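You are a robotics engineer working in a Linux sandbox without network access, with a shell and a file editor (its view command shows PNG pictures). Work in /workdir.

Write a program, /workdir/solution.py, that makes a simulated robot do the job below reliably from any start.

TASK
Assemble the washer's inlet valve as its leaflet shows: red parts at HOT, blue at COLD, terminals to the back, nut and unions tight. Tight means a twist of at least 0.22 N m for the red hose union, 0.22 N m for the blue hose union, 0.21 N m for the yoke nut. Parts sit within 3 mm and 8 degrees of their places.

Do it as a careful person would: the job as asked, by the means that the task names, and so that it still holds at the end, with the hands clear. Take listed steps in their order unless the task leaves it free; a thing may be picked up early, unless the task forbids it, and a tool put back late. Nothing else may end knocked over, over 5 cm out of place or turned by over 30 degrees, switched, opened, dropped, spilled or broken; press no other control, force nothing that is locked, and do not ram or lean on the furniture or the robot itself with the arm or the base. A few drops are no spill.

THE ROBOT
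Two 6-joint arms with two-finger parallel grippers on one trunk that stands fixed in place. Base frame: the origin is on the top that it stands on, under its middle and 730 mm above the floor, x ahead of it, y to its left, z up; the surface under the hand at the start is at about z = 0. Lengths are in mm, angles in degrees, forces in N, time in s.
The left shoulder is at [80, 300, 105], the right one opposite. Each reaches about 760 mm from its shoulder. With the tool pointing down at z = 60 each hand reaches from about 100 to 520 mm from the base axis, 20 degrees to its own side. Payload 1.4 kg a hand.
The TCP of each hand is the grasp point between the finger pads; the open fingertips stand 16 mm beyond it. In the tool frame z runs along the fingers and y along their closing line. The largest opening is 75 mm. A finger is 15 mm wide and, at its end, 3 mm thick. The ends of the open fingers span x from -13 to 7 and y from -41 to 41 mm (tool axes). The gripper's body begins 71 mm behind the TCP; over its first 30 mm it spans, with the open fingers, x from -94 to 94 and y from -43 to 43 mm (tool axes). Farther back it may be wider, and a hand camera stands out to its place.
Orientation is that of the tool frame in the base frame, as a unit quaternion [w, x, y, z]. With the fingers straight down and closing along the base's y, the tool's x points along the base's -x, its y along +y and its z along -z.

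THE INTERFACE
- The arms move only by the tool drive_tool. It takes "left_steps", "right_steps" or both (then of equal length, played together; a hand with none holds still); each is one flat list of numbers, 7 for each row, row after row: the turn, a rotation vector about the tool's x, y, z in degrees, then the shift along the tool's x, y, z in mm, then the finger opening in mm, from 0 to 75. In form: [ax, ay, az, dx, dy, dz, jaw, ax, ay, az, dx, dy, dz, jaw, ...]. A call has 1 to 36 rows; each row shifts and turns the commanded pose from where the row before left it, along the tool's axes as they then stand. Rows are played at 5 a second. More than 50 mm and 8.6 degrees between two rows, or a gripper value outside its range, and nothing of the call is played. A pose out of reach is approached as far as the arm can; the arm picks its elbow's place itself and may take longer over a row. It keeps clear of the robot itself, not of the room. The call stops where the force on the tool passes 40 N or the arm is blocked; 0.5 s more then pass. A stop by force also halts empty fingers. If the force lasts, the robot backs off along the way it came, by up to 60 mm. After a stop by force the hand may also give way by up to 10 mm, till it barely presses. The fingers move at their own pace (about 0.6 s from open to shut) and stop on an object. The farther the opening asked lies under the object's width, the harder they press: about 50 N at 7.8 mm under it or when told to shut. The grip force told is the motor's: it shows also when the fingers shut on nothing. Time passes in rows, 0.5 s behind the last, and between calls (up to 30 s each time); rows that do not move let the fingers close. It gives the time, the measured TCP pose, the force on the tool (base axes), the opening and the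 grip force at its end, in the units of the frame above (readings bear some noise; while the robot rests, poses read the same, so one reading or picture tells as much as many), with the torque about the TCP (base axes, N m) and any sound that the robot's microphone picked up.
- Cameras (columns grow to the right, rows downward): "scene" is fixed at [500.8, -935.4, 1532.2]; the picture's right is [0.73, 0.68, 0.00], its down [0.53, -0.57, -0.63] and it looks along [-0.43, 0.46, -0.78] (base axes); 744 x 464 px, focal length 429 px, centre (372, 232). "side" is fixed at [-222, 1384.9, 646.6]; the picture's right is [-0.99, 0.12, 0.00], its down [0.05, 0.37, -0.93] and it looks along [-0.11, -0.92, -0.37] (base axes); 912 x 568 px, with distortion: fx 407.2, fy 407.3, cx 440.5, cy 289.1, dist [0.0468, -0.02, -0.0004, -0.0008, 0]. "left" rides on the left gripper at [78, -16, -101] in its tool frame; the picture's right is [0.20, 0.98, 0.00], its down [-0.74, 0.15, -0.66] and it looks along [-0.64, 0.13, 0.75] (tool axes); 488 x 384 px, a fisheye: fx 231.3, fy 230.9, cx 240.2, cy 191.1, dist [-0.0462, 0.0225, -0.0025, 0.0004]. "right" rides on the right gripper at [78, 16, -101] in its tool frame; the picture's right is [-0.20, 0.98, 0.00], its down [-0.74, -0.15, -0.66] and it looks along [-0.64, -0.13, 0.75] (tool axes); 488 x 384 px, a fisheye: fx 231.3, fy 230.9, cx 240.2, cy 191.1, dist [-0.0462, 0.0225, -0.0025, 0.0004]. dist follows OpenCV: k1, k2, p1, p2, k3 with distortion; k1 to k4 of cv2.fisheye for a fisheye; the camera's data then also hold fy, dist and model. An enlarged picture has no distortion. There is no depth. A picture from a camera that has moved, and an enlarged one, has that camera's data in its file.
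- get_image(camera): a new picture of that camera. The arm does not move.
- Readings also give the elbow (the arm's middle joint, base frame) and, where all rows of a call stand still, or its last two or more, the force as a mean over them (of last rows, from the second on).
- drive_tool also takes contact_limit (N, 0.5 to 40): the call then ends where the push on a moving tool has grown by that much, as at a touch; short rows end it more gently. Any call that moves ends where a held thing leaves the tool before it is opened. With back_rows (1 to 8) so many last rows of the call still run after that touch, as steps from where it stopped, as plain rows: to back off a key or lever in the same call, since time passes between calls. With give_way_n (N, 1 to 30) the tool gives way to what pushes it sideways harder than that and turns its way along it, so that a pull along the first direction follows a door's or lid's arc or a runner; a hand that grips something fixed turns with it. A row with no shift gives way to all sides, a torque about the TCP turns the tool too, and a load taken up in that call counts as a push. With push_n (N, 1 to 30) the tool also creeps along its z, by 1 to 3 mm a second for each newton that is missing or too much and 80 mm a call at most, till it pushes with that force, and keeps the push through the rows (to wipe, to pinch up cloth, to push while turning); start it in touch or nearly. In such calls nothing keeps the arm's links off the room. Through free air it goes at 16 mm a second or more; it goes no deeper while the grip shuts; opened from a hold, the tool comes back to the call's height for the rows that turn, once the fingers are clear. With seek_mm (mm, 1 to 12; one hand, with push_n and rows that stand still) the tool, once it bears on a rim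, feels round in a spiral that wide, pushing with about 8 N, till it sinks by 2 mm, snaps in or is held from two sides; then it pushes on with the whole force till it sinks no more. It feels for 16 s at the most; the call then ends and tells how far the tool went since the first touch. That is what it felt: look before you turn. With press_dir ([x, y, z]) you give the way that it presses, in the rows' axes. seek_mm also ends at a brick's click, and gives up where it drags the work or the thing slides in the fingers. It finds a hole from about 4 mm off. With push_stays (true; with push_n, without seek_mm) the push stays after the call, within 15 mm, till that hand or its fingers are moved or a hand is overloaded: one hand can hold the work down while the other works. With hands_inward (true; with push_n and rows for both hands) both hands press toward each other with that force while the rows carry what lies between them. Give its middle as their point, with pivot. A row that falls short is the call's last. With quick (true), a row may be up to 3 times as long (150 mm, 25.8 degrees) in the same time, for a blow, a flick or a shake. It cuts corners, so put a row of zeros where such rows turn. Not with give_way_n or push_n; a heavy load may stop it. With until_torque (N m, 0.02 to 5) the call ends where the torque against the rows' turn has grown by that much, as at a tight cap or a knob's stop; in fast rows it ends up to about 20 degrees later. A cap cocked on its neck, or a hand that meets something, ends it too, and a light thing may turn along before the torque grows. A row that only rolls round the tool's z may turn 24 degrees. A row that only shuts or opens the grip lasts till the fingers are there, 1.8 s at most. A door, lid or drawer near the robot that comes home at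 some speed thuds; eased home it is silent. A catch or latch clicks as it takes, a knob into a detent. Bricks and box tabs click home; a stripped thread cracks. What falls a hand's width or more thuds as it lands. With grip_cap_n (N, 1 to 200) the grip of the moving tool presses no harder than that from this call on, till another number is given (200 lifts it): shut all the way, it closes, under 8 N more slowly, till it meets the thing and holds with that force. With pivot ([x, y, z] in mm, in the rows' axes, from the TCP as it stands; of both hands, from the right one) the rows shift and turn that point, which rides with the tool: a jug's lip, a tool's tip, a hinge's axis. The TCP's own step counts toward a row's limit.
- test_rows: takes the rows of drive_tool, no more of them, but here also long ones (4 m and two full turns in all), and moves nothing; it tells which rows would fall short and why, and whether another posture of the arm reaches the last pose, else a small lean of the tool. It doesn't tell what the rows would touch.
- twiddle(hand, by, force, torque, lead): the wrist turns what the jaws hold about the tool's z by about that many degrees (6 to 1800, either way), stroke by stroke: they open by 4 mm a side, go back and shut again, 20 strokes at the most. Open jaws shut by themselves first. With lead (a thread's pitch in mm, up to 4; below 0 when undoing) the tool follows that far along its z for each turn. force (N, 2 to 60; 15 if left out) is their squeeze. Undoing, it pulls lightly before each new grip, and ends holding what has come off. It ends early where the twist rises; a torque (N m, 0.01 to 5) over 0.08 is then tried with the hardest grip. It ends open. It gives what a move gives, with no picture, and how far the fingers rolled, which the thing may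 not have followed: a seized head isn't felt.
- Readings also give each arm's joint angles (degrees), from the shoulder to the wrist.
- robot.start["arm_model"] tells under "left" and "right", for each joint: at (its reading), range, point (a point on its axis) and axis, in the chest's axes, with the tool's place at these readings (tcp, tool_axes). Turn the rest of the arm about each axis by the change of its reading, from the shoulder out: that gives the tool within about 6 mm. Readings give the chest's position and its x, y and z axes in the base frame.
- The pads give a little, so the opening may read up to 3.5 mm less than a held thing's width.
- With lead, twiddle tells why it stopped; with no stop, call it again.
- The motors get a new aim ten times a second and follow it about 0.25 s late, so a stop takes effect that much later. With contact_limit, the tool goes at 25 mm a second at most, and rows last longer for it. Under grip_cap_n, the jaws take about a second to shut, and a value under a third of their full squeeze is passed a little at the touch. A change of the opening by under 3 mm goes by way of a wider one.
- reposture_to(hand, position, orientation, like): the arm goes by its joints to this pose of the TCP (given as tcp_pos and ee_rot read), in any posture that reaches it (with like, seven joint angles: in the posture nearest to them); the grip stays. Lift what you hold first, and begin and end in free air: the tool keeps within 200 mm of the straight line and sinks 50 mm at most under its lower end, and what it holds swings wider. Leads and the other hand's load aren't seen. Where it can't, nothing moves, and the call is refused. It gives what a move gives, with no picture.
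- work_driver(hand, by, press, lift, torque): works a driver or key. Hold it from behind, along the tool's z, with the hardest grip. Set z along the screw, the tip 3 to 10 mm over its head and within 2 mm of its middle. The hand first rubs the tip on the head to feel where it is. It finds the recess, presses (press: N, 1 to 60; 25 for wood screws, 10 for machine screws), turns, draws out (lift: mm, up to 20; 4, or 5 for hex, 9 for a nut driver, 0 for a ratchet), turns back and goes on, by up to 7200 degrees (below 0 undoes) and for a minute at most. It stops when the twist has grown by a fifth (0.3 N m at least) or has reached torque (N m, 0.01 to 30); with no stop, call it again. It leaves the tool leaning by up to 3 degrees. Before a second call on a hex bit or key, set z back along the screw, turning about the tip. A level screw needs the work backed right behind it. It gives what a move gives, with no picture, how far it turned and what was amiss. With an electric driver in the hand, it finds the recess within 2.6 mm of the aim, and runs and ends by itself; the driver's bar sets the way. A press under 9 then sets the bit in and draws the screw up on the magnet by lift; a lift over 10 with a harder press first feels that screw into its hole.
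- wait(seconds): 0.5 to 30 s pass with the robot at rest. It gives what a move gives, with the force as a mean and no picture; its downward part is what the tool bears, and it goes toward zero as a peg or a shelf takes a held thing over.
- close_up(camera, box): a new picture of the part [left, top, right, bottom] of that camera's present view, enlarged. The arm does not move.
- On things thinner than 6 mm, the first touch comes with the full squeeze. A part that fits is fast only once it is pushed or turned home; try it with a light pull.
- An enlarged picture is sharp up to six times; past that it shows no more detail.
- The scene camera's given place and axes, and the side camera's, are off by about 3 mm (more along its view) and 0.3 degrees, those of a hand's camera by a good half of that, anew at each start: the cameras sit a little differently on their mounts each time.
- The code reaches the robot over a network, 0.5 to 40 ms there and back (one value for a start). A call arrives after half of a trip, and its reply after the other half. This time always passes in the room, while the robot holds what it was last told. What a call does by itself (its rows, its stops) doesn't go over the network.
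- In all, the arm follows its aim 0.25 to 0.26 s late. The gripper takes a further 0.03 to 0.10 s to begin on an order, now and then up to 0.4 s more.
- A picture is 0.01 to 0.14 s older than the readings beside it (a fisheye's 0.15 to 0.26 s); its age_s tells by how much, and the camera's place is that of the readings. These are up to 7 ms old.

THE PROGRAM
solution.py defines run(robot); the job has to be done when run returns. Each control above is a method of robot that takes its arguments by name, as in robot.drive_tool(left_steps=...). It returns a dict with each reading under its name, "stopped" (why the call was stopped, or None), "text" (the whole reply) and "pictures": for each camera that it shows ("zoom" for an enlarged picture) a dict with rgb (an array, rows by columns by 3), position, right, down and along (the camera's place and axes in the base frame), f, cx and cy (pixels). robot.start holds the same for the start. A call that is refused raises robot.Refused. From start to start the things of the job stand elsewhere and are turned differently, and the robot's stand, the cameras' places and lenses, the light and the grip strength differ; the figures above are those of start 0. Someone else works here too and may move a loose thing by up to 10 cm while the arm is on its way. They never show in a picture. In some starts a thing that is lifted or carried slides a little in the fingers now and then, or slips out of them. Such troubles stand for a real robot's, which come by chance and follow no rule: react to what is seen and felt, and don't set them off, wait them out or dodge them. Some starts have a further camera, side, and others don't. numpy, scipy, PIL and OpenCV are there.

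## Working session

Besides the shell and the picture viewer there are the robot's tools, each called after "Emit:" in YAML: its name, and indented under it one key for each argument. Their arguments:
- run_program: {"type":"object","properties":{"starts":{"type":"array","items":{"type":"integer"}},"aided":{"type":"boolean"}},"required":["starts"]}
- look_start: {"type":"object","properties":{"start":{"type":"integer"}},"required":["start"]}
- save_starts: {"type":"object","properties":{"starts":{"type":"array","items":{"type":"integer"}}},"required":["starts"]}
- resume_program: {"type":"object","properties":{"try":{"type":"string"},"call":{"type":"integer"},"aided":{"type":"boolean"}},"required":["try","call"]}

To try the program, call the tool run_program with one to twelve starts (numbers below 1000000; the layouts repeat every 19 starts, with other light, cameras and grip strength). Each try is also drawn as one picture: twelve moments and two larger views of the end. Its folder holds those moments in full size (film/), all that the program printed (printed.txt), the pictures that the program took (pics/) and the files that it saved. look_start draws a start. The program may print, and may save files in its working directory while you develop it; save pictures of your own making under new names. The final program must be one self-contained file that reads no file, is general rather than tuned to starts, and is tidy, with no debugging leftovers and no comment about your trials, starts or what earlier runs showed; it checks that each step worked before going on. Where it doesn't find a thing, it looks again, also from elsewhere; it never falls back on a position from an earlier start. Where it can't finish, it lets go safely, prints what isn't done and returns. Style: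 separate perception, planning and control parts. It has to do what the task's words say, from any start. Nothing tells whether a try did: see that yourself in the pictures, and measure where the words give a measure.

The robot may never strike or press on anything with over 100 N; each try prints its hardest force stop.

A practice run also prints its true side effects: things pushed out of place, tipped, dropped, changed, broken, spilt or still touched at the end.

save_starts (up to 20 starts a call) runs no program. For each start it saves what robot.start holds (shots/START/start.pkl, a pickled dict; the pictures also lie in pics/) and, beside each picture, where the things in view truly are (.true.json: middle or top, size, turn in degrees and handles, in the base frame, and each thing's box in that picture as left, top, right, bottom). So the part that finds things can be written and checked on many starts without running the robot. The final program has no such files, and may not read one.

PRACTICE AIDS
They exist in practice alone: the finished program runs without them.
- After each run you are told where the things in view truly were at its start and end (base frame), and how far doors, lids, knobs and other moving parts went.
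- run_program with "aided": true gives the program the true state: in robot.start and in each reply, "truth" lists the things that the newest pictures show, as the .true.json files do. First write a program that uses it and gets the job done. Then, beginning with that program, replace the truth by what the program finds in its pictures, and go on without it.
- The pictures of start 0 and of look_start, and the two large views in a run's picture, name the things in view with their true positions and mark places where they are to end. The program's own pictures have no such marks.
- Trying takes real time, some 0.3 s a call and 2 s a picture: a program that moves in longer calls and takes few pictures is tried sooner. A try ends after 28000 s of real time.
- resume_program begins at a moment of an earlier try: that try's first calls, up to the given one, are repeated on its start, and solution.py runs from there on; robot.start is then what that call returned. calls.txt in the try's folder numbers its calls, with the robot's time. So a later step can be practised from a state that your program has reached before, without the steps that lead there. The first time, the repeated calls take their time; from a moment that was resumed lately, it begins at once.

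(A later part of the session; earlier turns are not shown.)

```bash
cd /workdir; cat src/m_job.py src/k_scout.py
```

```text
# =============================================================================
# The job
# =============================================================================

class Job:
    """Works through the leaflet's steps in their order, and gets over mishaps."""

    MOST_MISHAPS = 7

    def __init__(self, robot):
        self.station = Station(robot)
        self.scout = Scout(self.station)
        self.hands = Hands(self.station, self.scout)
        self.part, self.mishaps = None, Counter()

    @property
    def bench(self):
        return self.station.bench

    def do(self):
        self.scout.get_bearings()
        muddled, surveyed = False, False
        while step := self.bench.next_step():
            try:
                if muddled:
                    self.recover(step)
                if not surveyed:
                    self.scout.take_stock()
                muddled, surveyed = False, True
                self.install(step)
            except Trouble as trouble:
                print(f'{step.name}: {trouble}')
                self.mishaps[step], muddled = self.mishaps[step] + 1, True
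                if self.mishaps[step] > self.MOST_MISHAPS:
                    return

    def install(self, step):
        bench, hands = self.bench, self.hands
        part = self.choose(step)
        begun = bench.is_seated(part, step, step.thread)
        if step.clamps and not begun:
            self.square_up(step)
        self.part = part
        if step.thread or not begun:
            if begun:
                transfer = self.return_to_thread(part, step)
            else:
                transfer = self.fetch(part, step)
                hands.bring(step, transfer)
                self.check_base(step, transfer.arm)
                hands.insert(step, transfer)
            if step.thread:
                hands.screw(part, step, transfer)
            hands.withdraw(step, transfer)
            part.pose = bench.seat(step) @ spin(heading((inverse(bench.valve) @ part.pose)[:3, 0]))
            if not (self.scout.measure_at_valve(transfer.arm, part, doubt(1.5, 3)) and bench.is_seated(part, step)):
                raise Trouble('it does not sit in its place')
        part.step, part.trust, self.part = step, 1.0, None

    def check_base(self, step, arm):
        """Makes sure that the part which this step's part goes onto is still in its place."""
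        base = step.onto and self.bench.fitted(step.onto)
        if base and not (self.scout.measure_at_valve(arm, base, doubt(1, 2)) and self.bench.is_seated(base, step.onto)):
            base.step, self.part = None, base
            raise Trouble(f'the {base.kind.name} under it is out of place')

    def square_up(self, step):
        """Before a step clamps the coils, turns back any that the yoke has dragged round."""
        arm = self.scout.look_at_seat(step)
        for coil in map(self.bench.fitted, step.clamps):
            for allowed in (3, 3, 4, 5):
                if abs(self.skew(arm, coil)) < allowed:
                    break
                transfer = plan_squaring(self.station.arms, self.bench, coil)
                if transfer is None:
                    raise Trouble(f'there is no way to turn the {coil.kind.name} back')
                arm = transfer.arm
                self.come_over(coil, transfer)
                self.hands.turn_back(coil, transfer)
                self.hands.withdraw(coil.step, transfer)
            else:
                raise Trouble(f'the {coil.kind.name} does not stay square')

    def skew(self, arm, coil):
        """Looks at a fitted coil, and tells how far it is turned from its heading."""
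        if not self.scout.measure_at_valve(arm, coil, doubt(0.5, (0.5, 0.5, 8))):
            raise Trouble(f'the {coil.kind.name} is not to be seen in its place')
        return difference(coil.pose, self.bench.seat(coil.step))[5]

    def choose(self, step):
        """The loose part to use for a step: one that is at the seat already, else the one most to the seat's side."""
        if not self.bench.candidates(step.kind):
            self.scout.search([step.kind])
        if not self.bench.candidates(step.kind):
            raise Trouble('the part is not to be found')
        seat = self.bench.seat(step)[:3, 3]
        return min(self.bench.candidates(step.kind),
                   key=lambda part: (norm((part.middle - seat)[:2]) > 25, -part.middle[1] * step.seat[1, 3]))

    def plan(self, part, step, favourite=None):
        transfer = TransferPlanner(self.station.arms, self.bench, part, step, self.mishaps[step], favourite).best()
        if transfer is None:
            raise Trouble('there is no way to take it')
        return transfer

    def hover_over(self, part, transfer):
        """Gets the other arm out of the way, and takes the planned one over a part."""
        arm, other = transfer.arm, self.station.other(transfer.arm)
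        if transfer.final and (part.middle - self.bench.valve[:3, 3])[1] * other.side < 60:
            self.station.post(other)
        else:
            self.station.park(other)
        arm.correction = np.eye(4)
        self.station.go(arm, hover(arm, part.pose @ transfer.grip, self.station.relief(arm)), WIDE_OPEN)

    def fetch(self, part, step):
        """Gets a part into a hand in a grip that can seat it, by way of the board if need be."""
        for _ in range(6):
            first = self.plan(part, step)
            self.hover_over(part, first)
            seen = part.pose
            self.scout.confirm(first.arm, part)
            transfer = self.plan(part, step, first.arm)
            if (transfer.arm, transfer.final) != (first.arm, first.final) or np.abs(difference(part.pose, seen)).max() > 12:
                continue
            at_valve = norm((part.middle - self.bench.seat(step)[:3, 3])[:2]) < 25
            self.hands.pick(part, transfer, step.entry + 10 if at_valve else 25)
            if transfer.final:
                return transfer
            self.station.park(self.station.other(transfer.arm))
            self.hands.set_down(transfer.arm, transfer.goal @ inverse(transfer.arm.load_pose))
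        raise Trouble('it cannot be brought into the right grip')

    def return_to_thread(self, part, step):
        part.pose = upright(part.pose)
        transfer = self.plan(part, step)
        part.pose = raised(transfer.goal, difference(part.pose, transfer.goal)[2])
        self.come_over(part, transfer)
        return transfer

    def come_over(self, part, transfer):
        """Brings the open fingers close over a part that is on the valve."""
        self.hover_over(part, transfer)
        self.scout.views_at_valve(transfer.arm, part)
        transfer.arm.let_go(transfer.hold.width + STROKE_PLAY)
        transfer.arm.settle(backed_off(part.pose @ transfer.grip, 25), 2)

    def recover(self, step):
        """Frees the hands, and finds out where the part in work is now."""
        for arm in self.station.arms:
            if arm.load and self.bench.is_seated(arm.load, step, step.thread):
                arm.let_go(arm.opening + JAW_PLAY)
            self.hands.free(arm)
        if self.scout.valve_astray:
            self.scout.find_valve_again()
        if self.part in self.bench.things:
            self.scout.find_again(self.part, step)

    def finish(self):
        """Leaves the hands empty and clear, and tells what is not done."""
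        for arm in self.station.arms:
            try:
                self.hands.free(arm)
                self.station.park(arm)
            except Trouble as trouble:
                print(f'{arm.name} arm: {trouble}')
        undone = [step.name for step in STEPS if not (self.bench and self.bench.fitted(step))]
        print('Not done: ' + ', '.join(undone) if undone else 'The valve is assembled.')


def run(robot):
    job = Job(robot)
    try:
        job.do()
    except (Trouble, robot.Refused) as trouble:
        print(f'Stopped: {trouble}')
    job.finish()
# =============================================================================
# Control: looking for things and at them
# =============================================================================

SURE, TRUSTED = 0.35, 0.45


class Scout:
    """Takes the cameras to where they are needed, and keeps the bench up to date with what they see.

    letdowns: parts as they were taken to be at a mishap; each makes a like find in its place less trusted.
    """

    def __init__(self, station):
        self.station, self.letdowns, self.valve_astray = station, [], False

    @property
    def bench(self):
        return self.station.bench

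    def look_from(self, arm, tools, opening, margin=12):
        """Takes a hand to the first of some poses that it can get to. Tells whether there was one."""
        tools = tools[usable(arm, tools, self.station.relief(arm), margin)]
        return any(self.station.reach(arm, tool, opening) for tool in tools[:4])

    def get_bearings(self):
        """Finds the valve with each arm, and learns that arm's errors from views in many postures."""
        station, calibration = self.station, self.station.calibration
        for arm in station.arms:
            fit = self.seek_valve(arm)
            calibration.learn(arm.side, arm.q, fit)
            station.bench = Bench(calibration.valve)
            tools = lookouts(arm, calibration.valve[:3, 3], [200, 240, 290], [-70, -35, 0, 35, 70], [0, 12, 25], [-20, 0, 20])
            for tool in varied(arm, tools[usable(arm, tools, station.relief(arm), 18) & (tools[:, 2, 3] > 135)], 7):
                if station.reach(arm, tool):
                    view = arm.close_up(calibration.valve[:3, 3], 230)
                    fit = best_fit(VALVE, calibration.valve, [view], doubt(8, 2.5), 0.7, (8, 4, 2, 1, 0.6))
                    if fit.score > 0.5:
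                        calibration.learn(arm.side, arm.q, fit)
            station.bench = Bench(calibration.valve)
            station.park(arm)

    def seek_valve(self, arm):
        middle = self.bench.valve[:3, 3] if self.bench else np.array([380.0, 0.0, VALVE_TOP])
        for x, y in ((0, 0), (0, 80), (0, -80), (-60, 40), (-60, -40), (0, 170), (0, -170), (-120, 100), (-120, -100)):
            point = middle + [x, y, 0]
            if self.look_from(arm, lookouts(arm, point, [330, 290], [0], [12, 24]), WIDE_OPEN):
                fit = find_valve(arm.close_up(point, 360), self.bench.assembly() if self.bench else VALVE)
                if fit:
                    return fit
        raise Trouble('the valve is not to be found')

    def seek_leaflet(self):
        """Looks at the leaflet from both sides. Till it is found, the hands give it a wide berth."""
        station, bench, guess = self.station, self.bench, self.bench.leaflet[1]
        for aside in (210, 130, 290):
            views = []
            for arm in station.arms:
                tools = lookouts(arm, apply(guess, [35, aside * arm.side, 70]), [380, 420], [0], [30, 40])
                if self.look_from(arm, tools, NARROW, margin=18):
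                    views.append(arm.close_up(apply(guess, LEAFLET.middle), 600).behind([(BOARD, bench.board)]))
                    station.park(arm)
            if fit := find_leaflet(views, guess):
                bench.place_leaflet(fit.pose, margin=7)
                return

    def take_stock(self):
        self.seek_leaflet()
        self.survey(search_points(self.bench, 80), lambda: not self.bench.missing(TRUSTED))

    def find_valve_again(self):
        arm = max(self.station.arms, key=lambda arm: arm.side * self.bench.valve[1, 3])
        self.station.park(self.station.other(arm))
        arm.correction = np.eye(4)
        self.bench.move_valve(self.seek_valve(arm).pose)
        self.valve_astray = False

    def search(self, kinds, near=None):
        """Looks for missing parts of some kinds: first round a place, then on the board and ever farther off it."""
        points = search_points(self.bench, 180)
        areas = [] if near is None else [points[norm((points - near)[:, :2]) < radius] for radius in (50, 140)]
        for area in [*areas, search_points(self.bench, 80)]:
            self.survey(area, lambda: not set(kinds) & set(self.bench.missing(TRUSTED)))
        self.survey(points, lambda: not set(kinds) & set(self.bench.missing()))

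    def survey(self, points, enough):
        """Looks at all the points that can be seen, or till there is enough."""
        station, worth = self.station, np.ones(len(points))
        for arm in sorted(station.arms, key=lambda arm: -arm.side * points[:, 1].sum()):
            other = station.other(arm)
            own = norm(points - arm_base(arm.side)) < norm(points - arm_base(other.side)) + 30
            if worth @ own < 1 or enough():
                continue
            station.park(other)
            arm.correction = np.eye(4)
            for _ in range(10):
                tool, gain = plan_look(arm, points[own], worth[own], station.relief(arm), self.high_things(arm))
                if gain < 1.2 or enough():
                    break
                if station.reach(arm, tool, NARROW):
                    self.look_round(arm, points, worth, own)

    def high_things(self, arm):
        return self.station.other(arm).body() + [(STAND, np.eye(4)), (self.bench.assembly(), self.bench.valve)]

    def look_round(self, arm, points, worth, own):
        """Examines enlarged views of the points that are in sight, and takes the worth off them."""
        blockers = self.high_things(arm) + [(links(arm.side, arm.q), np.eye(4))]
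        camera = arm.tool @ arm.mount
        sighted = in_plain_view(camera[:3, 3], points) & arm.sees(arm.tool[None], points, arm.jaw)[0]
        wanted = sighted & own & View.whole(arm.first_picture, camera, blockers).shows(points) & (worth > 0)
        tried = []
        while wanted.sum() > 1:
            near = norm(points[wanted, None] - points[wanted]) < 110
            middle = points[wanted][near[near.sum(1).argmax()]].mean(0)
            view = arm.close_up(middle, 260)
            self.examine(arm, view, middle, points, self.bench.missing(TRUSTED), tried)
            view = view.behind(blockers)
            seen = sighted & np.all([view.shows(points + [*shift, 0]) for shift in 12 * np.r_[np.eye(2), -np.eye(2)]], 0)
            worth[wanted & (norm(points - middle) < 110)] *= 0.3
            worth[seen] = 0
            wanted &= ~seen & (norm(points - middle) >= 110)

    def examine(self, arm, view, middle, area, sought, tried):
        """Takes a closer look at each unknown thing that a view shows in an area, and enters the parts among them."""
        bench, arms = self.bench, self.station.other(arm).body() + [(links(arm.side, arm.q), np.eye(4))]
        for point in unexplained(view.behind(arms), middle, bench):
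            far = view.eye + (point - view.eye) * view.eye[2] / (view.eye[2] - point[2])
            on_valve = not view.behind([(VALVE, bench.valve)]).shows(far[None])[0]
            lost = [part.kind for part in self.letdowns if part.kind in bench.missing()]
            kinds = [kind for kind in sought if not on_valve or kind in lost]
            known = [(thing.kind.shape, thing.pose) for thing in bench.things]
            if (not kinds or norm((area - point)[:, :2]).min() > 25 or any(norm(point - other) < 14 for other in tried)
                    or not view.behind(known).shows(far + 6 * np.r_[np.eye(3), -np.eye(3)]).all()
                    or not arm.sees(arm.tool[None], point[None], arm.jaw).all()):
                continue
            tried.append(point)
            found = recognise(arm.close_up(point, 100).behind(arms), point, kinds, bench, known)
            if found:
                found.trust *= 0.8 ** sum(part.kind is found.kind and part.overlaps(found) for part in self.letdowns)
                bench.enter(found)

    def confirm(self, arm, part):
        """Finds a part anew from over its place, and any unknown thing beside it."""
        bench, middle = self.bench, part.middle
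        view = arm.close_up(middle, 100 + part.kind.shape.radius)
        others = [(thing.kind.shape, thing.pose) for thing in bench.things if thing is not part] + [(VALVE, bench.valve)]
        found = recognise(view, middle, [part.kind], bench, others, part, leeway=40)
        if found is None:
            raise Trouble('it is not where it was')
        part.pose, part.trust = part.kind.respun(found.pose, part.pose), max(part.trust, found.trust)
        self.examine(arm, view, middle, middle + 40 * np.r_[np.eye(3), -np.eye(3)], KINDS, [])

    def find_again(self, part, step):
        """Finds a part after a mishap: over its seat if it was near that, else wherever it has got to."""
        bench, place = self.bench, part.middle
        if norm((place - bench.seat(step)[:3, 3])[:2]) < 25:
            arm, last = self.look_at_seat(step), part.pose
            for guess in (bench.seat(step) @ spin(heading((inverse(bench.valve) @ last)[:3, 0])), last):
                part.pose = guess
                if self.measure_at_valve(arm, part, doubt((2, 2, 4), 6), 0.45):
                    return
        bench.forget([thing for thing in bench.things if thing is part or not thing.step and norm(thing.middle - place) < 50])
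        self.letdowns.append(part)
        self.search([part.kind], place)

    def look_at_seat(self, step):
        """Has both hands look at a seat, the nearer one from close by. Gives that one's arm."""
        station, point = self.station, self.bench.seat(step)[:3, 3]
        arm = min(station.arms, key=lambda arm: norm(arm.tool[:3, 3] - point))
        station.post(station.other(arm))
        tools = lookouts(arm, point, [220, 250], [-70, -35, 0, 35, 70], [0, 12, 25])
        tools = tools[np.argsort(norm(arm.readings_for(tools) - arm.q))]
        if not self.look_from(arm, tools[arm.sees(tools, point[None], WIDE_OPEN)[:, 0]], WIDE_OPEN):
            raise Trouble('there is no place to look at its seat from')
        return arm

    def measure(self, arm, part, covariance):
        """Sets a part's pose right by a close view. Tells whether it was there."""
        view = arm.close_up(part.middle, part.kind.shape.radius * 2.4 + 25).behind(self.bench.shapes(without=part))
        return self.adopt(part, best_fit(part.kind.shape, part.pose, [view], covariance, 0.8), SURE)

    @staticmethod
    def adopt(part, fit, least):
        if fit.score < least:
            return False
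        part.pose = fit.pose
        return True

    def in_the_way(self, part):
        """The arms, and what they hold apart from this part."""
        arms = self.station.arms
        loads = [(arm.load.kind.shape, arm.tool @ arm.load_pose) for arm in arms if arm.load not in (None, part)]
        return [piece for arm in arms for piece in arm.body()] + loads

    def anchored_view(self, arm, part, width):
        """A close view of a part at the valve, after setting the arm right by what it sees of the valve."""
        bench, reaches = self.bench, (3, 1.5, 0.8, 0.5)
        assembly, blockers = bench.assembly(part), self.in_the_way(part) + [(part.kind.shape, part.pose)]
        view = arm.close_up(part.middle, max(width, part.kind.shape.radius * 2.4))
        views = [view.behind(blockers)]
        fit = Fit(assembly, bench.valve, views, doubt(1.5, 0.3), reaches)
        if fit.score < 0.4:
            views.append(arm.close_up(part.middle, 2 * width).behind(blockers))
            fit = Fit(assembly, bench.valve, views, doubt(1.5, 0.3), reaches)
        if fit.score < 0.5:
            wider = best_fit(assembly, bench.valve, views, doubt((6, 6, 1.5), (0.3, 0.3, 3)), 1, reaches)
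            fit = wider if wider.score > max(fit.score + 0.05, SURE) else fit
        if fit.score < 0.28:
            self.valve_astray = True
            raise Trouble('the valve is not where it was')
        off = difference(fit.pose, bench.valve)
        if self.station.watcher is arm and (norm(off[:2]) > 1.5 or abs(off[5]) > 0.8):
            bench.move_valve(fit.pose)
        correction = bench.valve @ inverse(fit.pose)
        arm.correction, view.camera = correction @ arm.correction, correction @ view.camera
        return view

    def views_at_valve(self, worker, part):
        """A close view of a part at the valve from each hand."""
        station, watcher = self.station, self.station.other(worker)
        station.post(watcher)
        views = [self.anchored_view(watcher, part, 150), self.anchored_view(worker, part, 110)][::-1]
        station.watcher = watcher
        for view in views:
            view.blockers = self.in_the_way(part)
        return views

    def measure_at_valve(self, worker, part, covariance, least=SURE):
        """Sets a part's pose right by a view from each hand. Tells whether it was there."""
        views = [view.behind([(self.bench.assembly(part), self.bench.valve)]) for view in self.views_at_valve(worker, part)]
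        if worker.load is part:
            part.pose = worker.tool @ worker.load_pose
        found = self.adopt(part, best_fit(part.kind.shape, part.pose, views, covariance, 0.7), least)
        if worker.load is part:
            worker.load_pose = inverse(worker.tool) @ part.pose
        return found
```

```bash
cd /workdir; cat src/j_arm.py src/d_catalogue.py
```

```text
# =============================================================================
# Control: one arm with its gripper and camera
# =============================================================================

class Trouble(Exception):
    """Something did not come off."""


class Arm:
    """Its tool poses are true ones: read poses set right by the calibration and by a local correction."""

    def __init__(self, robot, name, calibration):
        self.robot, self.name, self.side, self.calibration = robot, name, SIDES[name], calibration
        self.reading, self.jaw, self.correction = robot.start, WIDE_OPEN, np.eye(4)
        self.load, self.load_pose, self.load_width = None, None, 0.0
        self.first_picture = robot.start['pictures'][name]
        self.lens = Lens.of(self.first_picture)
        self.mount = camera_mount(self.first_picture, self.read_pose, self.opening)

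    def read(self, what):
        return np.asarray(self.reading[f'{self.name}_{what}'], float)

    @property
    def read_pose(self):
        return pose(self.read('tcp_pos'), Rotation.from_quat(np.roll(self.read('ee_rot'), -1)).as_matrix())

    @property
    def q(self):
        return joints(self.side, self.read_pose)

    @property
    def tool(self):
        return self.tool_at(self.q)

    @property
    def opening(self):
        return float(self.read('gripper_width'))

    def twist_about(self, axis):
        """The torque on the tool about an upright axis, in N m."""
        lever = (self.tool - axis)[:3, 3] / 1000
        return (self.read('ft_torque') + np.cross(lever, self.read('contact_force')))[2]

    def tool_at(self, q):
        return self.correction @ self.calibration.tool(self.side, q)

    def readings_for(self, tool):
        return self.calibration.readings(self.side, inverse(self.correction) @ tool)

    def load_cloud(self):
        """Points on the part in the hand, in the tool frame."""
        return np.zeros((0, 3)) if self.load is None else apply(self.load_pose, self.load.kind.cloud)

    def hand(self):
        return [(fingers(self.opening, margin=0.5), self.tool), (PALM, self.tool)]

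    def body(self):
        return self.hand() + [(CAMERAS[self.side], self.tool), (links(self.side, self.q), np.eye(4))]

    def sees(self, tools, points, opening):
        """For each tool pose, which points are well inside the picture and clear of the fingers."""
        view = View.whole(self.first_picture, self.mount, [(fingers(opening, margin=2), np.eye(4)), (PALM, np.eye(4))])
        view.valid = cv2.erode(view.valid, np.ones((25, 25)), borderValue=0)
        return view.shows(apply(inverse(tools), points).reshape(-1, 3)).reshape(len(tools), -1)

    def close_up(self, point, width):
        """An enlarged view that spans about this many mm around a point. A box too near the rim isn't enlarged."""
        camera = self.tool @ self.mount
        local = apply(inverse(camera), point)
        half = np.clip(self.lens.f[0] * np.arctan(width / 2 / norm(local)), 41, 150)
        aside = self.lens.project(local) - self.lens.centre
        middle = self.lens.centre + unit(aside) * min(norm(aside), 265 - 1.2 * half)
        middle = np.clip(middle, half, np.array(self.first_picture['rgb'].shape[1::-1]) - half)
        for _ in range(6):
            reply = self.robot.close_up(camera=self.name, box=[int(v) for v in (*(middle - half), *(middle + half))])
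            if reply['pictures']['zoom']['f'] > 0.65 * self.lens.f[0]:
                break
            middle, half = middle + 0.1 * (self.lens.centre - middle), 0.95 * half
        return View.enlarged(reply['pictures']['zoom'], camera, self.hand(), self.lens.rays(middle), 1.22 * half / self.lens.f[0])

    def play(self, path, **options):
        """Plays one row for each set of joint readings in the path. Only a move that feels its way may be stopped."""
        poses = forward(self.side, np.vstack([self.q, path]))
        steps = inverse(poses[:-1]) @ poses[1:]
        rows = np.c_[rotation_vector(steps[:, :3, :3]), steps[:, :3, 3], np.full(len(steps), self.jaw)].round(4)
        for first in range(0, len(rows), 36):
            steps = {f'{self.name}_steps': rows[first:first + 36].ravel().tolist()}
            self.reading = self.robot.drive_tool(**steps, **options)
            if self.load:
                self.load.pose = self.tool @ self.load_pose
                if self.opening < self.load_width - 6:
                    self.load = None
                    raise Trouble('it slipped out of the fingers')
            if self.reading['stopped']:
                if options.keys() & {'contact_limit', 'until_torque', 'push_n'}:
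                    return
                raise Trouble(self.reading['stopped'])

    def rows_along(self, way, stride, sweep=8.0):
        """Joint readings along way(shares), no more than stride mm and sweep degrees apart."""
        poses = forward(self.side, way(np.linspace(0, 1, 33)))
        steps = difference(poses[1:], poses[:-1])
        count = int(32 * max(norm(steps[:, :3]).max() / stride, norm(steps[:, 3:]).max() / sweep)) + 1
        return way(np.linspace(0, 1, count + 1)[1:])

    def travel(self, stops):
        path, here = [], self.q
        for stop in stops:
            if norm(stop - here) > 0.1:
                path += [*self.rows_along(lambda shares: here + np.outer(shares, stop - here), 30), stop]
                here = stop
        self.play(path or [here])

    def follow(self, tools_at, stride, sweep=8.0, rest=1, **options):
        """Moves the tool along the poses tools_at(shares), and rests for some rows."""
        path = self.rows_along(lambda shares: self.readings_for(tools_at(shares)), stride, sweep)
        if joint_room(path).min() < min(joint_room(self.q), 0) - 0.5:
            raise Trouble('a move is out of reach')
        self.play([*path] + [path[-1]] * rest, **options)

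    def line(self, goal, stride=20, **options):
        """Moves the tool straight to a pose."""
        start = self.tool
        step = difference(goal, start)
        self.follow(lambda shares: nudged(start, np.outer(shares, step)), stride, **options)

    def swivel(self, axis, degrees, lift=0.0, **options):
        """Turns the tool about an upright axis; the lift comes early on."""
        start = inverse(axis) @ self.tool
        self.follow(lambda shares: raised(axis @ spin(degrees * shares) @ start, lift * np.minimum(5 * shares, 1)), 20, **options)

    def settle(self, goal, within, tries=4, **options):
        """Repeats a short move until the readings show the tool close to a pose."""
        for _ in range(tries):
            off = difference(goal, self.tool)
            if norm(off[:3] * [1, 1, 0.6]) < within and norm(off[3:]) < 1.2:
                return
            self.line(goal, **options)

    def pushing(self, force):
        """The options that make a move press straight down."""
        lower = inverse(self.read_pose) @ forward(self.side, self.readings_for(raised(self.tool, -10)))
        return {'push_n': force, 'press_dir': unit(lower[:3, 3]).tolist()}

    def press(self, force, **options):
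        self.play([self.q] * 5, **self.pushing(force), **options)

    def wriggle(self, step, twist, force):
        """Makes a small step for nudged() while pressing down, and twists the load to and fro so that it slides."""
        shares, axis = np.linspace(0, 1, 17)[1:], pose(self.load.pose[:3, 3])
        twists = axis @ spin(twist * sin(720 * shares)) @ inverse(axis)
        path = self.readings_for(twists @ nudged(self.tool, np.outer(np.minimum(1.3 * shares, 1), step)))
        self.play([*path, path[-1]], **self.pushing(force))

    def rise(self, height):
        """Draws the tool up between its finger pads' planes, as far as the arm reaches."""
        start = self.tool
        path = self.rows_along(lambda shares: within_limits(self.readings_for(backed_off(start, height * shares[:, None]))), 15)
        path = np.vstack([self.q, path])
        top = np.argmax(self.tool_at(path)[:, 2, 3])
        self.play([*path[1:top + 1], path[top]])

    def squeeze(self, force):
        self.jaw = 0.0
        self.play([self.q] * 2, grip_cap_n=force)

    def take(self, part, load_pose):
        self.load, self.load_pose, self.load_width = part, load_pose, self.opening

    def let_go(self, opening):
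        self.jaw, self.load = min(opening, WIDE_OPEN), None
        self.play([self.q], grip_cap_n=200)


class Station:
    """The two arms at the bench, and their moves through free space."""

    PARKED = np.array([25.0, -20, 105, 70, 0, 0])

    def __init__(self, robot):
        self.calibration, self.bench, self.watcher = Calibration(), None, None
        self.arms = [Arm(robot, name, self.calibration) for name in SIDES]

    def other(self, arm):
        return self.arms[arm is self.arms[0]]

    def relief(self, arm):
        """All that an arm and its load have to keep clear of."""
        shapes = self.bench.shapes(without=arm.load) if self.bench else [(STAND, np.eye(4))]
        return Relief(shapes + self.other(arm).body())

    def reach(self, arm, tool, opening=None):
        """Takes a hand to a pose, and to another opening if one is given. Tells whether there was a clear way."""
        goal, opening = arm.readings_for(tool), arm.jaw if opening is None else opening
        above = plan_route(arm, goal, opening, self.relief(arm)) if freedom(arm.side, goal) > -1 else None
        if above is None:
            return False
        if self.watcher is arm:
            self.watcher = None
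        stops = [*above, goal]
        if opening != arm.jaw:
            arm.travel([stops.pop(0)])
            arm.jaw = opening
        arm.travel(stops)
        return True

    def go(self, arm, tool, opening=None):
        if not self.reach(arm, tool, opening):
            raise Trouble('there is no clear way')

    def park(self, arm):
        q = self.PARKED * [arm.side, 1, 1, 1, 1, 1]
        if norm(arm.q - q) > 8 and not self.reach(arm, arm.tool_at(q)):
            arm.rise(30)
            self.go(arm, arm.tool_at(q))

    def post(self, arm):
        """Takes an arm to where it watches the other's work at the valve."""
        if self.watcher is not arm:
            arm.correction = np.eye(4)
            tool = watch_post(arm, self.bench.valve, Relief(self.bench.fixtures()))
            if tool is None:
                raise Trouble('there is no place to watch the valve from')
            if norm(difference(tool, arm.tool)) > 10:
                self.go(arm, tool, NARROW)


# =============================================================================
# Models: the valve on its board, the parts, and the steps of the leaflet
# =============================================================================

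# The valve's frame lies in the middle of its top face: x to the back, y towards HOT.
VALVE_TOP, BOARD_TOP, REST_TOP = 48, 12, 20
SOCKET_X, SOCKET_Y, INLET_X, INLET_Y, INLET_TOP, STUD_TOP = 30.0, 40.0, -30.0, 45.0, 22.66, 60.7
HOT, COLD = 1, -1

VALVE = Shape(
    [box((-56, 56), (-77.9, 77.9), (-25.4, 0.1), corner=9.9), box((-74.2, 74.2), (-114.4, 114.4), (-27.45, -26.85)),
     lathe([(6.85, 0), (6.85, 37.6), (2.9, 37.6), (2.9, STUD_TOP)], x=SOCKET_X),
     rod(np.array([56.0, 0, -13]), np.array([79.0, 0, -13]), 7.5)]
    + [lathe([(12.37, 0.87), (12.37, 10.4), (13.19, 11.4), (13.19, 21.55), (12.07, INLET_TOP)], x=INLET_X, y=y)
       for y in (INLET_Y, -INLET_Y)],
    [line for side in (HOT, COLD) for line in (circle(13.73, 0, SOCKET_X, side * SOCKET_Y),
                                               circle(18, 0.87, INLET_X, side * INLET_Y),
                                               circle(9.65, INLET_TOP, INLET_X, side * INLET_Y))])
BOARD = Shape([box((-205, 125), (-440, 440), (-48, -36))], [rounded(165, 440, 0, -36, x=-40)])
RINGS = [(x, side * y, r, z) for side in (HOT, COLD)
         for x, y, r, z in ((59, 250, 10.5, -28), (-37, 281, 13.5, -28), (-130, 190, 11, -28), (-130, 190, 7, -23))]
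RESTS = Shape([box((-159, -121), (y - 3.5, y + 3.5), (-36, -28)) for y in (55, 96)]
              + [lathe([(r - 4, -36), (r, -36), (r, z), (r - 4, z)], x=x, y=y, hollow=True) for x, y, r, z in RINGS],
              [circle(radius, z, x, y) for x, y, r, z in RINGS for radius in (r, r - 4)])

# The leaflet leans back behind the board; its frame lies on the table under the middle of its lower edge.
LEANING, BEHIND_BOARD = pose([0, 0, 5], turn('y', 30)), pose([134, 0, -VALVE_TOP])
LEAFLET = Shape([Solid(apply(LEANING, box((0, 1), (-210, 210), (0, 297)).rings))],
                [apply(LEANING, [[0, -110, 13], [0, -200, 13], [0, -200, 73], [0, -110, 73]])])


def leaflet_room(margin):
    """The room that the leaflet takes up with its prop, and a margin to each side."""
    return Shape([Solid([rounded(150 - 0.29 * z, 210 + margin, 0, z, 144 + 0.29 * z) for z in range(0, 300, 22)])])


# Where the fingers may take a part: a span along its axis, its width there, the headings of the tool and its greatest
# lean from the axis, the squeeze in N, whether the part keeps its pose in it, and what counts against the hold.
Hold = namedtuple('Hold', 'low high width headings lean squeeze exact drawback', defaults=((0,), 180, 30, True, 0))


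def grips_for(holds):
    """The tool's poses in a part's frame that some holds allow, and the hold of each."""
    grips, owners = [], []
    for hold in holds:
        yaw, lean = grid(hold.headings, [lean for lean in range(-175, 181, 5) if abs(lean) <= hold.lean])
        slack = (hold.high - hold.low) / 2 - FINGERTIP_HALF_WIDTH * np.abs(sin(lean))
        z = (hold.low + hold.high) / 2 - slack * np.clip(2 * cos(lean), -1, 1)
        tips = rotate(turn('z', yaw), np.c_[3.5 * sin(lean), 0 * z, z])
        grips += list(pose(tips, hand_axes(yaw, lean)) @ pose(-FINGERTIP))
        owners += [hold] * len(z)
    return np.array(grips), owners


class Kind:
    """A kind of part; its frame lies in the middle of its foot.

    rests: the tilts at which it can lie on a level; period: the spin after which it looks alike.
    """

    def __init__(self, name, solids, lines, holds, rests, period=15):
        self.name, self.shape, self.rests, self.period = name, Shape(solids, lines), rests, period
        self.height, self.cloud = self.shape.vertices[:, 2].max(), self.shape.cloud(3)
        self.paint = Counter(self.shape.skin[2]).most_common(1)[0][0]
        foot = self.shape.vertices[self.shape.vertices[:, 2] < 0.1]
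        self.tipping = arctan(np.abs(foot[:, 1]).max(initial=4), self.cloud[:, 2].mean())
        self.grips, self.holds = grips_for(holds)

    def respun(self, T, like):
        """The pose that looks just as T does and is spun most like another."""
        spun = heading(upright(inverse(T) @ like)[:3, 0])
        return T @ spin(spun if self.period <= 15 else spun - wrap(spun, self.period))


def grounded(kind, poses):
    """Poses of a part, each moved to have its lowest point at height 0."""
    return raised(poses, -apply(poses, np.vstack([kind.shape.vertices, [0, 0, 0]]))[..., 2].min(-1))


DIAPHRAGM = Kind('diaphragm',
                 [lathe([(12.65, 0), (12.9, 0.55), (12.9, 7.9)], 'black'),
                  lathe([(8.24, 7.9), (8.24, 14.85), (7.6, 15.5), (5.27, 15.5), (5.27, 7.9)], 'grey')],
                 [circle(8.24, 7.9), circle(8.24, 14.85), circle(5.27, 15.5), circle(5.27, 7.9)],
                 [Hold(10.3, 16, 16.5, lean=35), Hold(1, 12, 25.8)], (0, 122, 180))
PLUNGER = Kind('plunger', [lathe([(4, 0), (4.96, 0.9), (4.96, 27), (4.02, 28.1)], 'steel')],
               [circle(4.96, 27), circle(4.02, 28.1)], [Hold(14, 27, 10)], (0, 90))
GUIDE = Kind('plunger guide',
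             [lathe([(16.48, 0), (16.48, 4), (11.36, 4), (11.36, 35.95), (9.96, 38.3), (4.96, 38.3), (4.96, 44), (4, 45.8)],
                    'yellow')],
             [circle(16.48, 0), circle(8.5, 0), circle(16.48, 4), circle(9.96, 38.3), circle(4, 45.8)],
             [Hold(18, 36, 22.7)], (0, 98))
YOKE = Kind('coil yoke', [box((-12.9, 12.9), (-61.7, 61.7), (3.7, 4), 'steel')],
            [circle(5.65, 4, 0, 39.9), circle(5.65, 4, 0, -39.9), circle(3.6, 4)],
            [Hold(-3, 4, 26, (90,), 50), Hold(0.6, 4, 26, (90,), 30, drawback=3)], (0,), period=180)
NUT = Kind('yoke nut',
           [lathe([(7, 0), (7.7, 0.8), (7.7, 5.7)], 'yellow'),
            Solid([circle(r, z, lobes=0.75) for r, z in ((13.7, 5.7), (13.7, 15), (12, 16.9))], 'black')],
           [circle(5.55, 16.9, lobes=0.3), circle(3.3, 16.9)], [Hold(6, 16, 25.6, squeeze=45)], (0, 55, 90, 180), period=60)
BANDS = [(z, z + 1.65) for z in (4, 12.85, 21.7, 28.6)]
STRAINER = Kind('strainer',
                [lathe([(5.9, 0), (8.25, 4), (8.25, 29.35), (7.7, 31.1)], 'steel')]
                + [lathe([(8.6, low), (8.6, high)]) for low, high in BANDS],
                [circle(8.6, z) for band in BANDS for z in band] + [circle(7.7, 31.1)], [Hold(20, 30, 17)], (0, 90, 180))
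WASHER = Kind('hose washer',
              [lathe([(8.9, 0), (12.3, 0), (12.67, 0.4), (12.67, 3.4), (12.15, 3.95), (8.9, 3.95)], 'orange', hollow=True)],
              [circle(8.9, 3.95), circle(8.9, 0.02)], [Hold(0.6, 3.9, 25, lean=20, squeeze=3)], (0,))
COILS, UNIONS = {}, {}
for _side, _colour in ((HOT, 'red'), (COLD, 'blue')):
    COILS[_side] = Kind(f'{_colour} coil',
                        [Solid([rounded(19 - d, 19 - d, 5.1 - d, z) for d, z in ((0.4, 0), (0, 0.4), (0, 33.55), (0.4, 33.95))],
                               _colour),
                         box((19, 25.6), (-10.6, 10.6), (8, 23.9), 'black'),
                         *(box((25.6, 34), ys, (15.45, 16.25), 'yellow') for ys in ((-8.5, -2.5), (2.5, 8.5)))],
                        [circle(11.93, 33.95), rounded(18.8, 18.8, 5.1, 33.85)], [Hold(18, 30, 38, (0, 180))], (0, 90), period=360)
    UNIONS[_side] = Kind(f'{_colour} hose union',
                         [lathe([(18, 0), (18.35, 14.6), (17.3, 17.6)], _colour),
                          lathe([(13.95, 17.7), (13.95, 21.7), (5.8, 24.5), (7.25, 28.5), (7.25, 39.8), (6, 44.8)], 'yellow')],
                         [circle(13.95, 17.75), circle(13.95, 21.7), circle(4.45, 44.8), circle(14.2, 0)], [Hold(3, 15, 36)], (0, 113))
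COIL_UNDER_YOKE = Hold(26, 33, 38, (90, 270), 35, squeeze=10)
KINDS = [DIAPHRAGM, PLUNGER, GUIDE, YOKE, NUT, STRAINER, WASHER, *COILS.values(), *UNIONS.values()]


class Step:
    """One part's place on the valve.

    entry: how far over its seat the part first meets what it goes onto; onto: the step that put that there;
    drop: how far over its seat the fingers have to let go; thread, pitch and twist: of its thread, if any;
    clamps: the steps whose parts can no longer be turned after it;
    home: the height over its seat under which it is past all that it could catch on.
    """

    def __init__(self, name, kind, seat, entry, onto=None, drop=0.0, thread=0.0, pitch=0.0, twist=0.0, clamps=()):
        self.name, self.kind, self.seat, self.entry, self.onto = name, kind, pose(seat), entry, onto
        self.drop, self.thread, self.pitch, self.twist, self.clamps = drop, thread, pitch, twist, clamps
        self.home = (entry + drop) / 2 if drop else thread + 1.5


def leaflet_steps():
    sockets, inlets = [], []
    for side, label in ((HOT, 'HOT'), (COLD, 'COLD')):
        x, y = SOCKET_X, side * SOCKET_Y
        diaphragm = Step(f'diaphragm at {label}', DIAPHRAGM, (x, y, -7.5), 7.5)
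        plunger = Step(f'plunger at {label}', PLUNGER, (x, y, 0.4), 7.6, diaphragm)
        guide = Step(f'plunger guide at {label}', GUIDE, (x, y, 0), 28.4, plunger)
        sockets.append([diaphragm, plunger, guide, Step(f'coil at {label}', COILS[side], (x, y, 4), 41.8, guide)])
        x, y = INLET_X, side * INLET_Y
        strainer = Step(f'strainer at {label}', STRAINER, (x, y, 0.5), 22.2, drop=4)
        washer = Step(f'washer at {label}', WASHER, (x, y, INLET_TOP), 9, strainer, drop=2)
        union = Step(f'hose union at {label}', UNIONS[side], (x, y, 12.7), 18.8, washer, thread=6.5, pitch=2.2, twist=0.22)
        inlets.append([strainer, washer, union])
    return [*(step for pair in zip(*sockets) for step in pair),
            Step('yoke', YOKE, (SOCKET_X, 0, 38.3), STUD_TOP - 38.3),
            Step('yoke nut', NUT, (SOCKET_X, 0, 42.5), STUD_TOP - 42.5, thread=7, pitch=1.0, twist=0.21,
                 clamps=[stack[-1] for stack in sockets]),
            *(step for pair in zip(*inlets) for step in pair)]


STEPS = leaflet_steps()


class Thing:
    """A part that has been found. trust: how well its picture fitted; step: the one it was fitted in, if any."""

    def __init__(self, kind, T, trust):
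        self.kind, self.pose, self.trust, self.step = kind, T, trust, None

    @property
    def middle(self):
        return apply(self.pose, self.kind.shape.middle)

    def overlaps(self, other):
        points = apply(inverse(self.pose) @ other.pose, other.kind.cloud)
        return norm(self.middle - other.middle) < 13 or self.kind.shape.contains(points).sum() > 3


class Bench:
    """What is known to stand on the table. The board's frame is the valve's as it was first found."""

    def __init__(self, valve):
        self.valve, self.board, self.things = valve, valve, []
        self.place_leaflet(valve @ BEHIND_BOARD, margin=55)

    def place_leaflet(self, seen, margin):
        self.leaflet = leaflet_room(margin), levelled(seen, 0)
        self.ground = Relief(self.fixtures())

    def fixtures(self):
        return [(STAND, np.eye(4)), (VALVE, self.valve), (BOARD, self.board), (RESTS, self.board), self.leaflet]

    def move_valve(self, seen):
        valve = levelled(seen, VALVE_TOP)
        for thing in self.things:
            if thing.step:
                thing.pose = valve @ inverse(self.valve) @ thing.pose
        self.valve = valve

    def shapes(self, without=None):
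        return self.fixtures() + [(thing.kind.shape, thing.pose) for thing in self.things if thing is not without]

    def assembly(self, without=None):
        """The valve with the parts on it, in its own frame."""
        return combined([(VALVE, np.eye(4))] + [(thing.kind.shape, inverse(self.valve) @ thing.pose)
                                                for thing in self.things if thing.step and thing is not without])

    def fitted(self, step):
        return next((thing for thing in self.things if thing.step is step), None)

    def seat(self, step):
        return self.valve @ step.seat

    def height_over_seat(self, part, step):
        return part.pose[2, 3] - self.seat(step)[2, 3]

    def way_in(self, step, height):
        """Where a part belongs at some height over its seat: it follows the lean of what it passes over."""
        seat, base = self.seat(step), self.fitted(step.onto) if step.onto and not step.thread else None
        if base is None:
            return raised(seat, height)
        foot, top = (apply(base.pose, [[0, 0, 0], [0, 0, base.kind.height]]) - seat[:3, 3]) * [1, 1, 0]
        share = np.clip(height / step.entry, 0, 1)
        return shifted(seat, share * top + (0 if step.drop else 1 - share) * foot + height * UP)

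    def next_step(self):
        return next((step for step in STEPS if not self.fitted(step)), None)

    def missing(self, trust=0.0):
        return Counter(step.kind for step in STEPS) - Counter(thing.kind for thing in self.things if thing.trust >= trust)

    def candidates(self, kind):
        """The most trusted loose parts of a kind, no more than are still needed."""
        needed = sum(step.kind is kind and not self.fitted(step) for step in STEPS)
        return sorted((thing for thing in self.things if thing.kind is kind and not thing.step),
                      key=lambda thing: -thing.trust)[:needed]

    def enter(self, found):
        """Adds a part, unless one that was seen better stands in its place."""
        rivals = [thing for thing in self.things if not thing.step and thing.overlaps(found)]
        if all(thing.trust < found.trust for thing in rivals):
            same = next((thing for thing in rivals if thing.kind is found.kind), found)
            same.pose, same.trust = found.pose, found.trust
            self.things = [thing for thing in self.things if thing not in rivals] + [same]

    def forget(self, things):
        self.things = [thing for thing in self.things if thing not in things]

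    def is_seated(self, part, step, slack=0.0):
        """Whether a part is in its place, or no more than slack over it."""
        off = inverse(self.seat(step)) @ part.pose
        spun = abs(wrap(heading(upright(off)[:3, 0]), part.kind.period)) if part.kind.period > 90 else 0
        return norm(off[:2, 3]) < 2.5 and -3 < off[2, 3] < 2.3 + slack and tilt(off) < 9 and spun < 4.5
```

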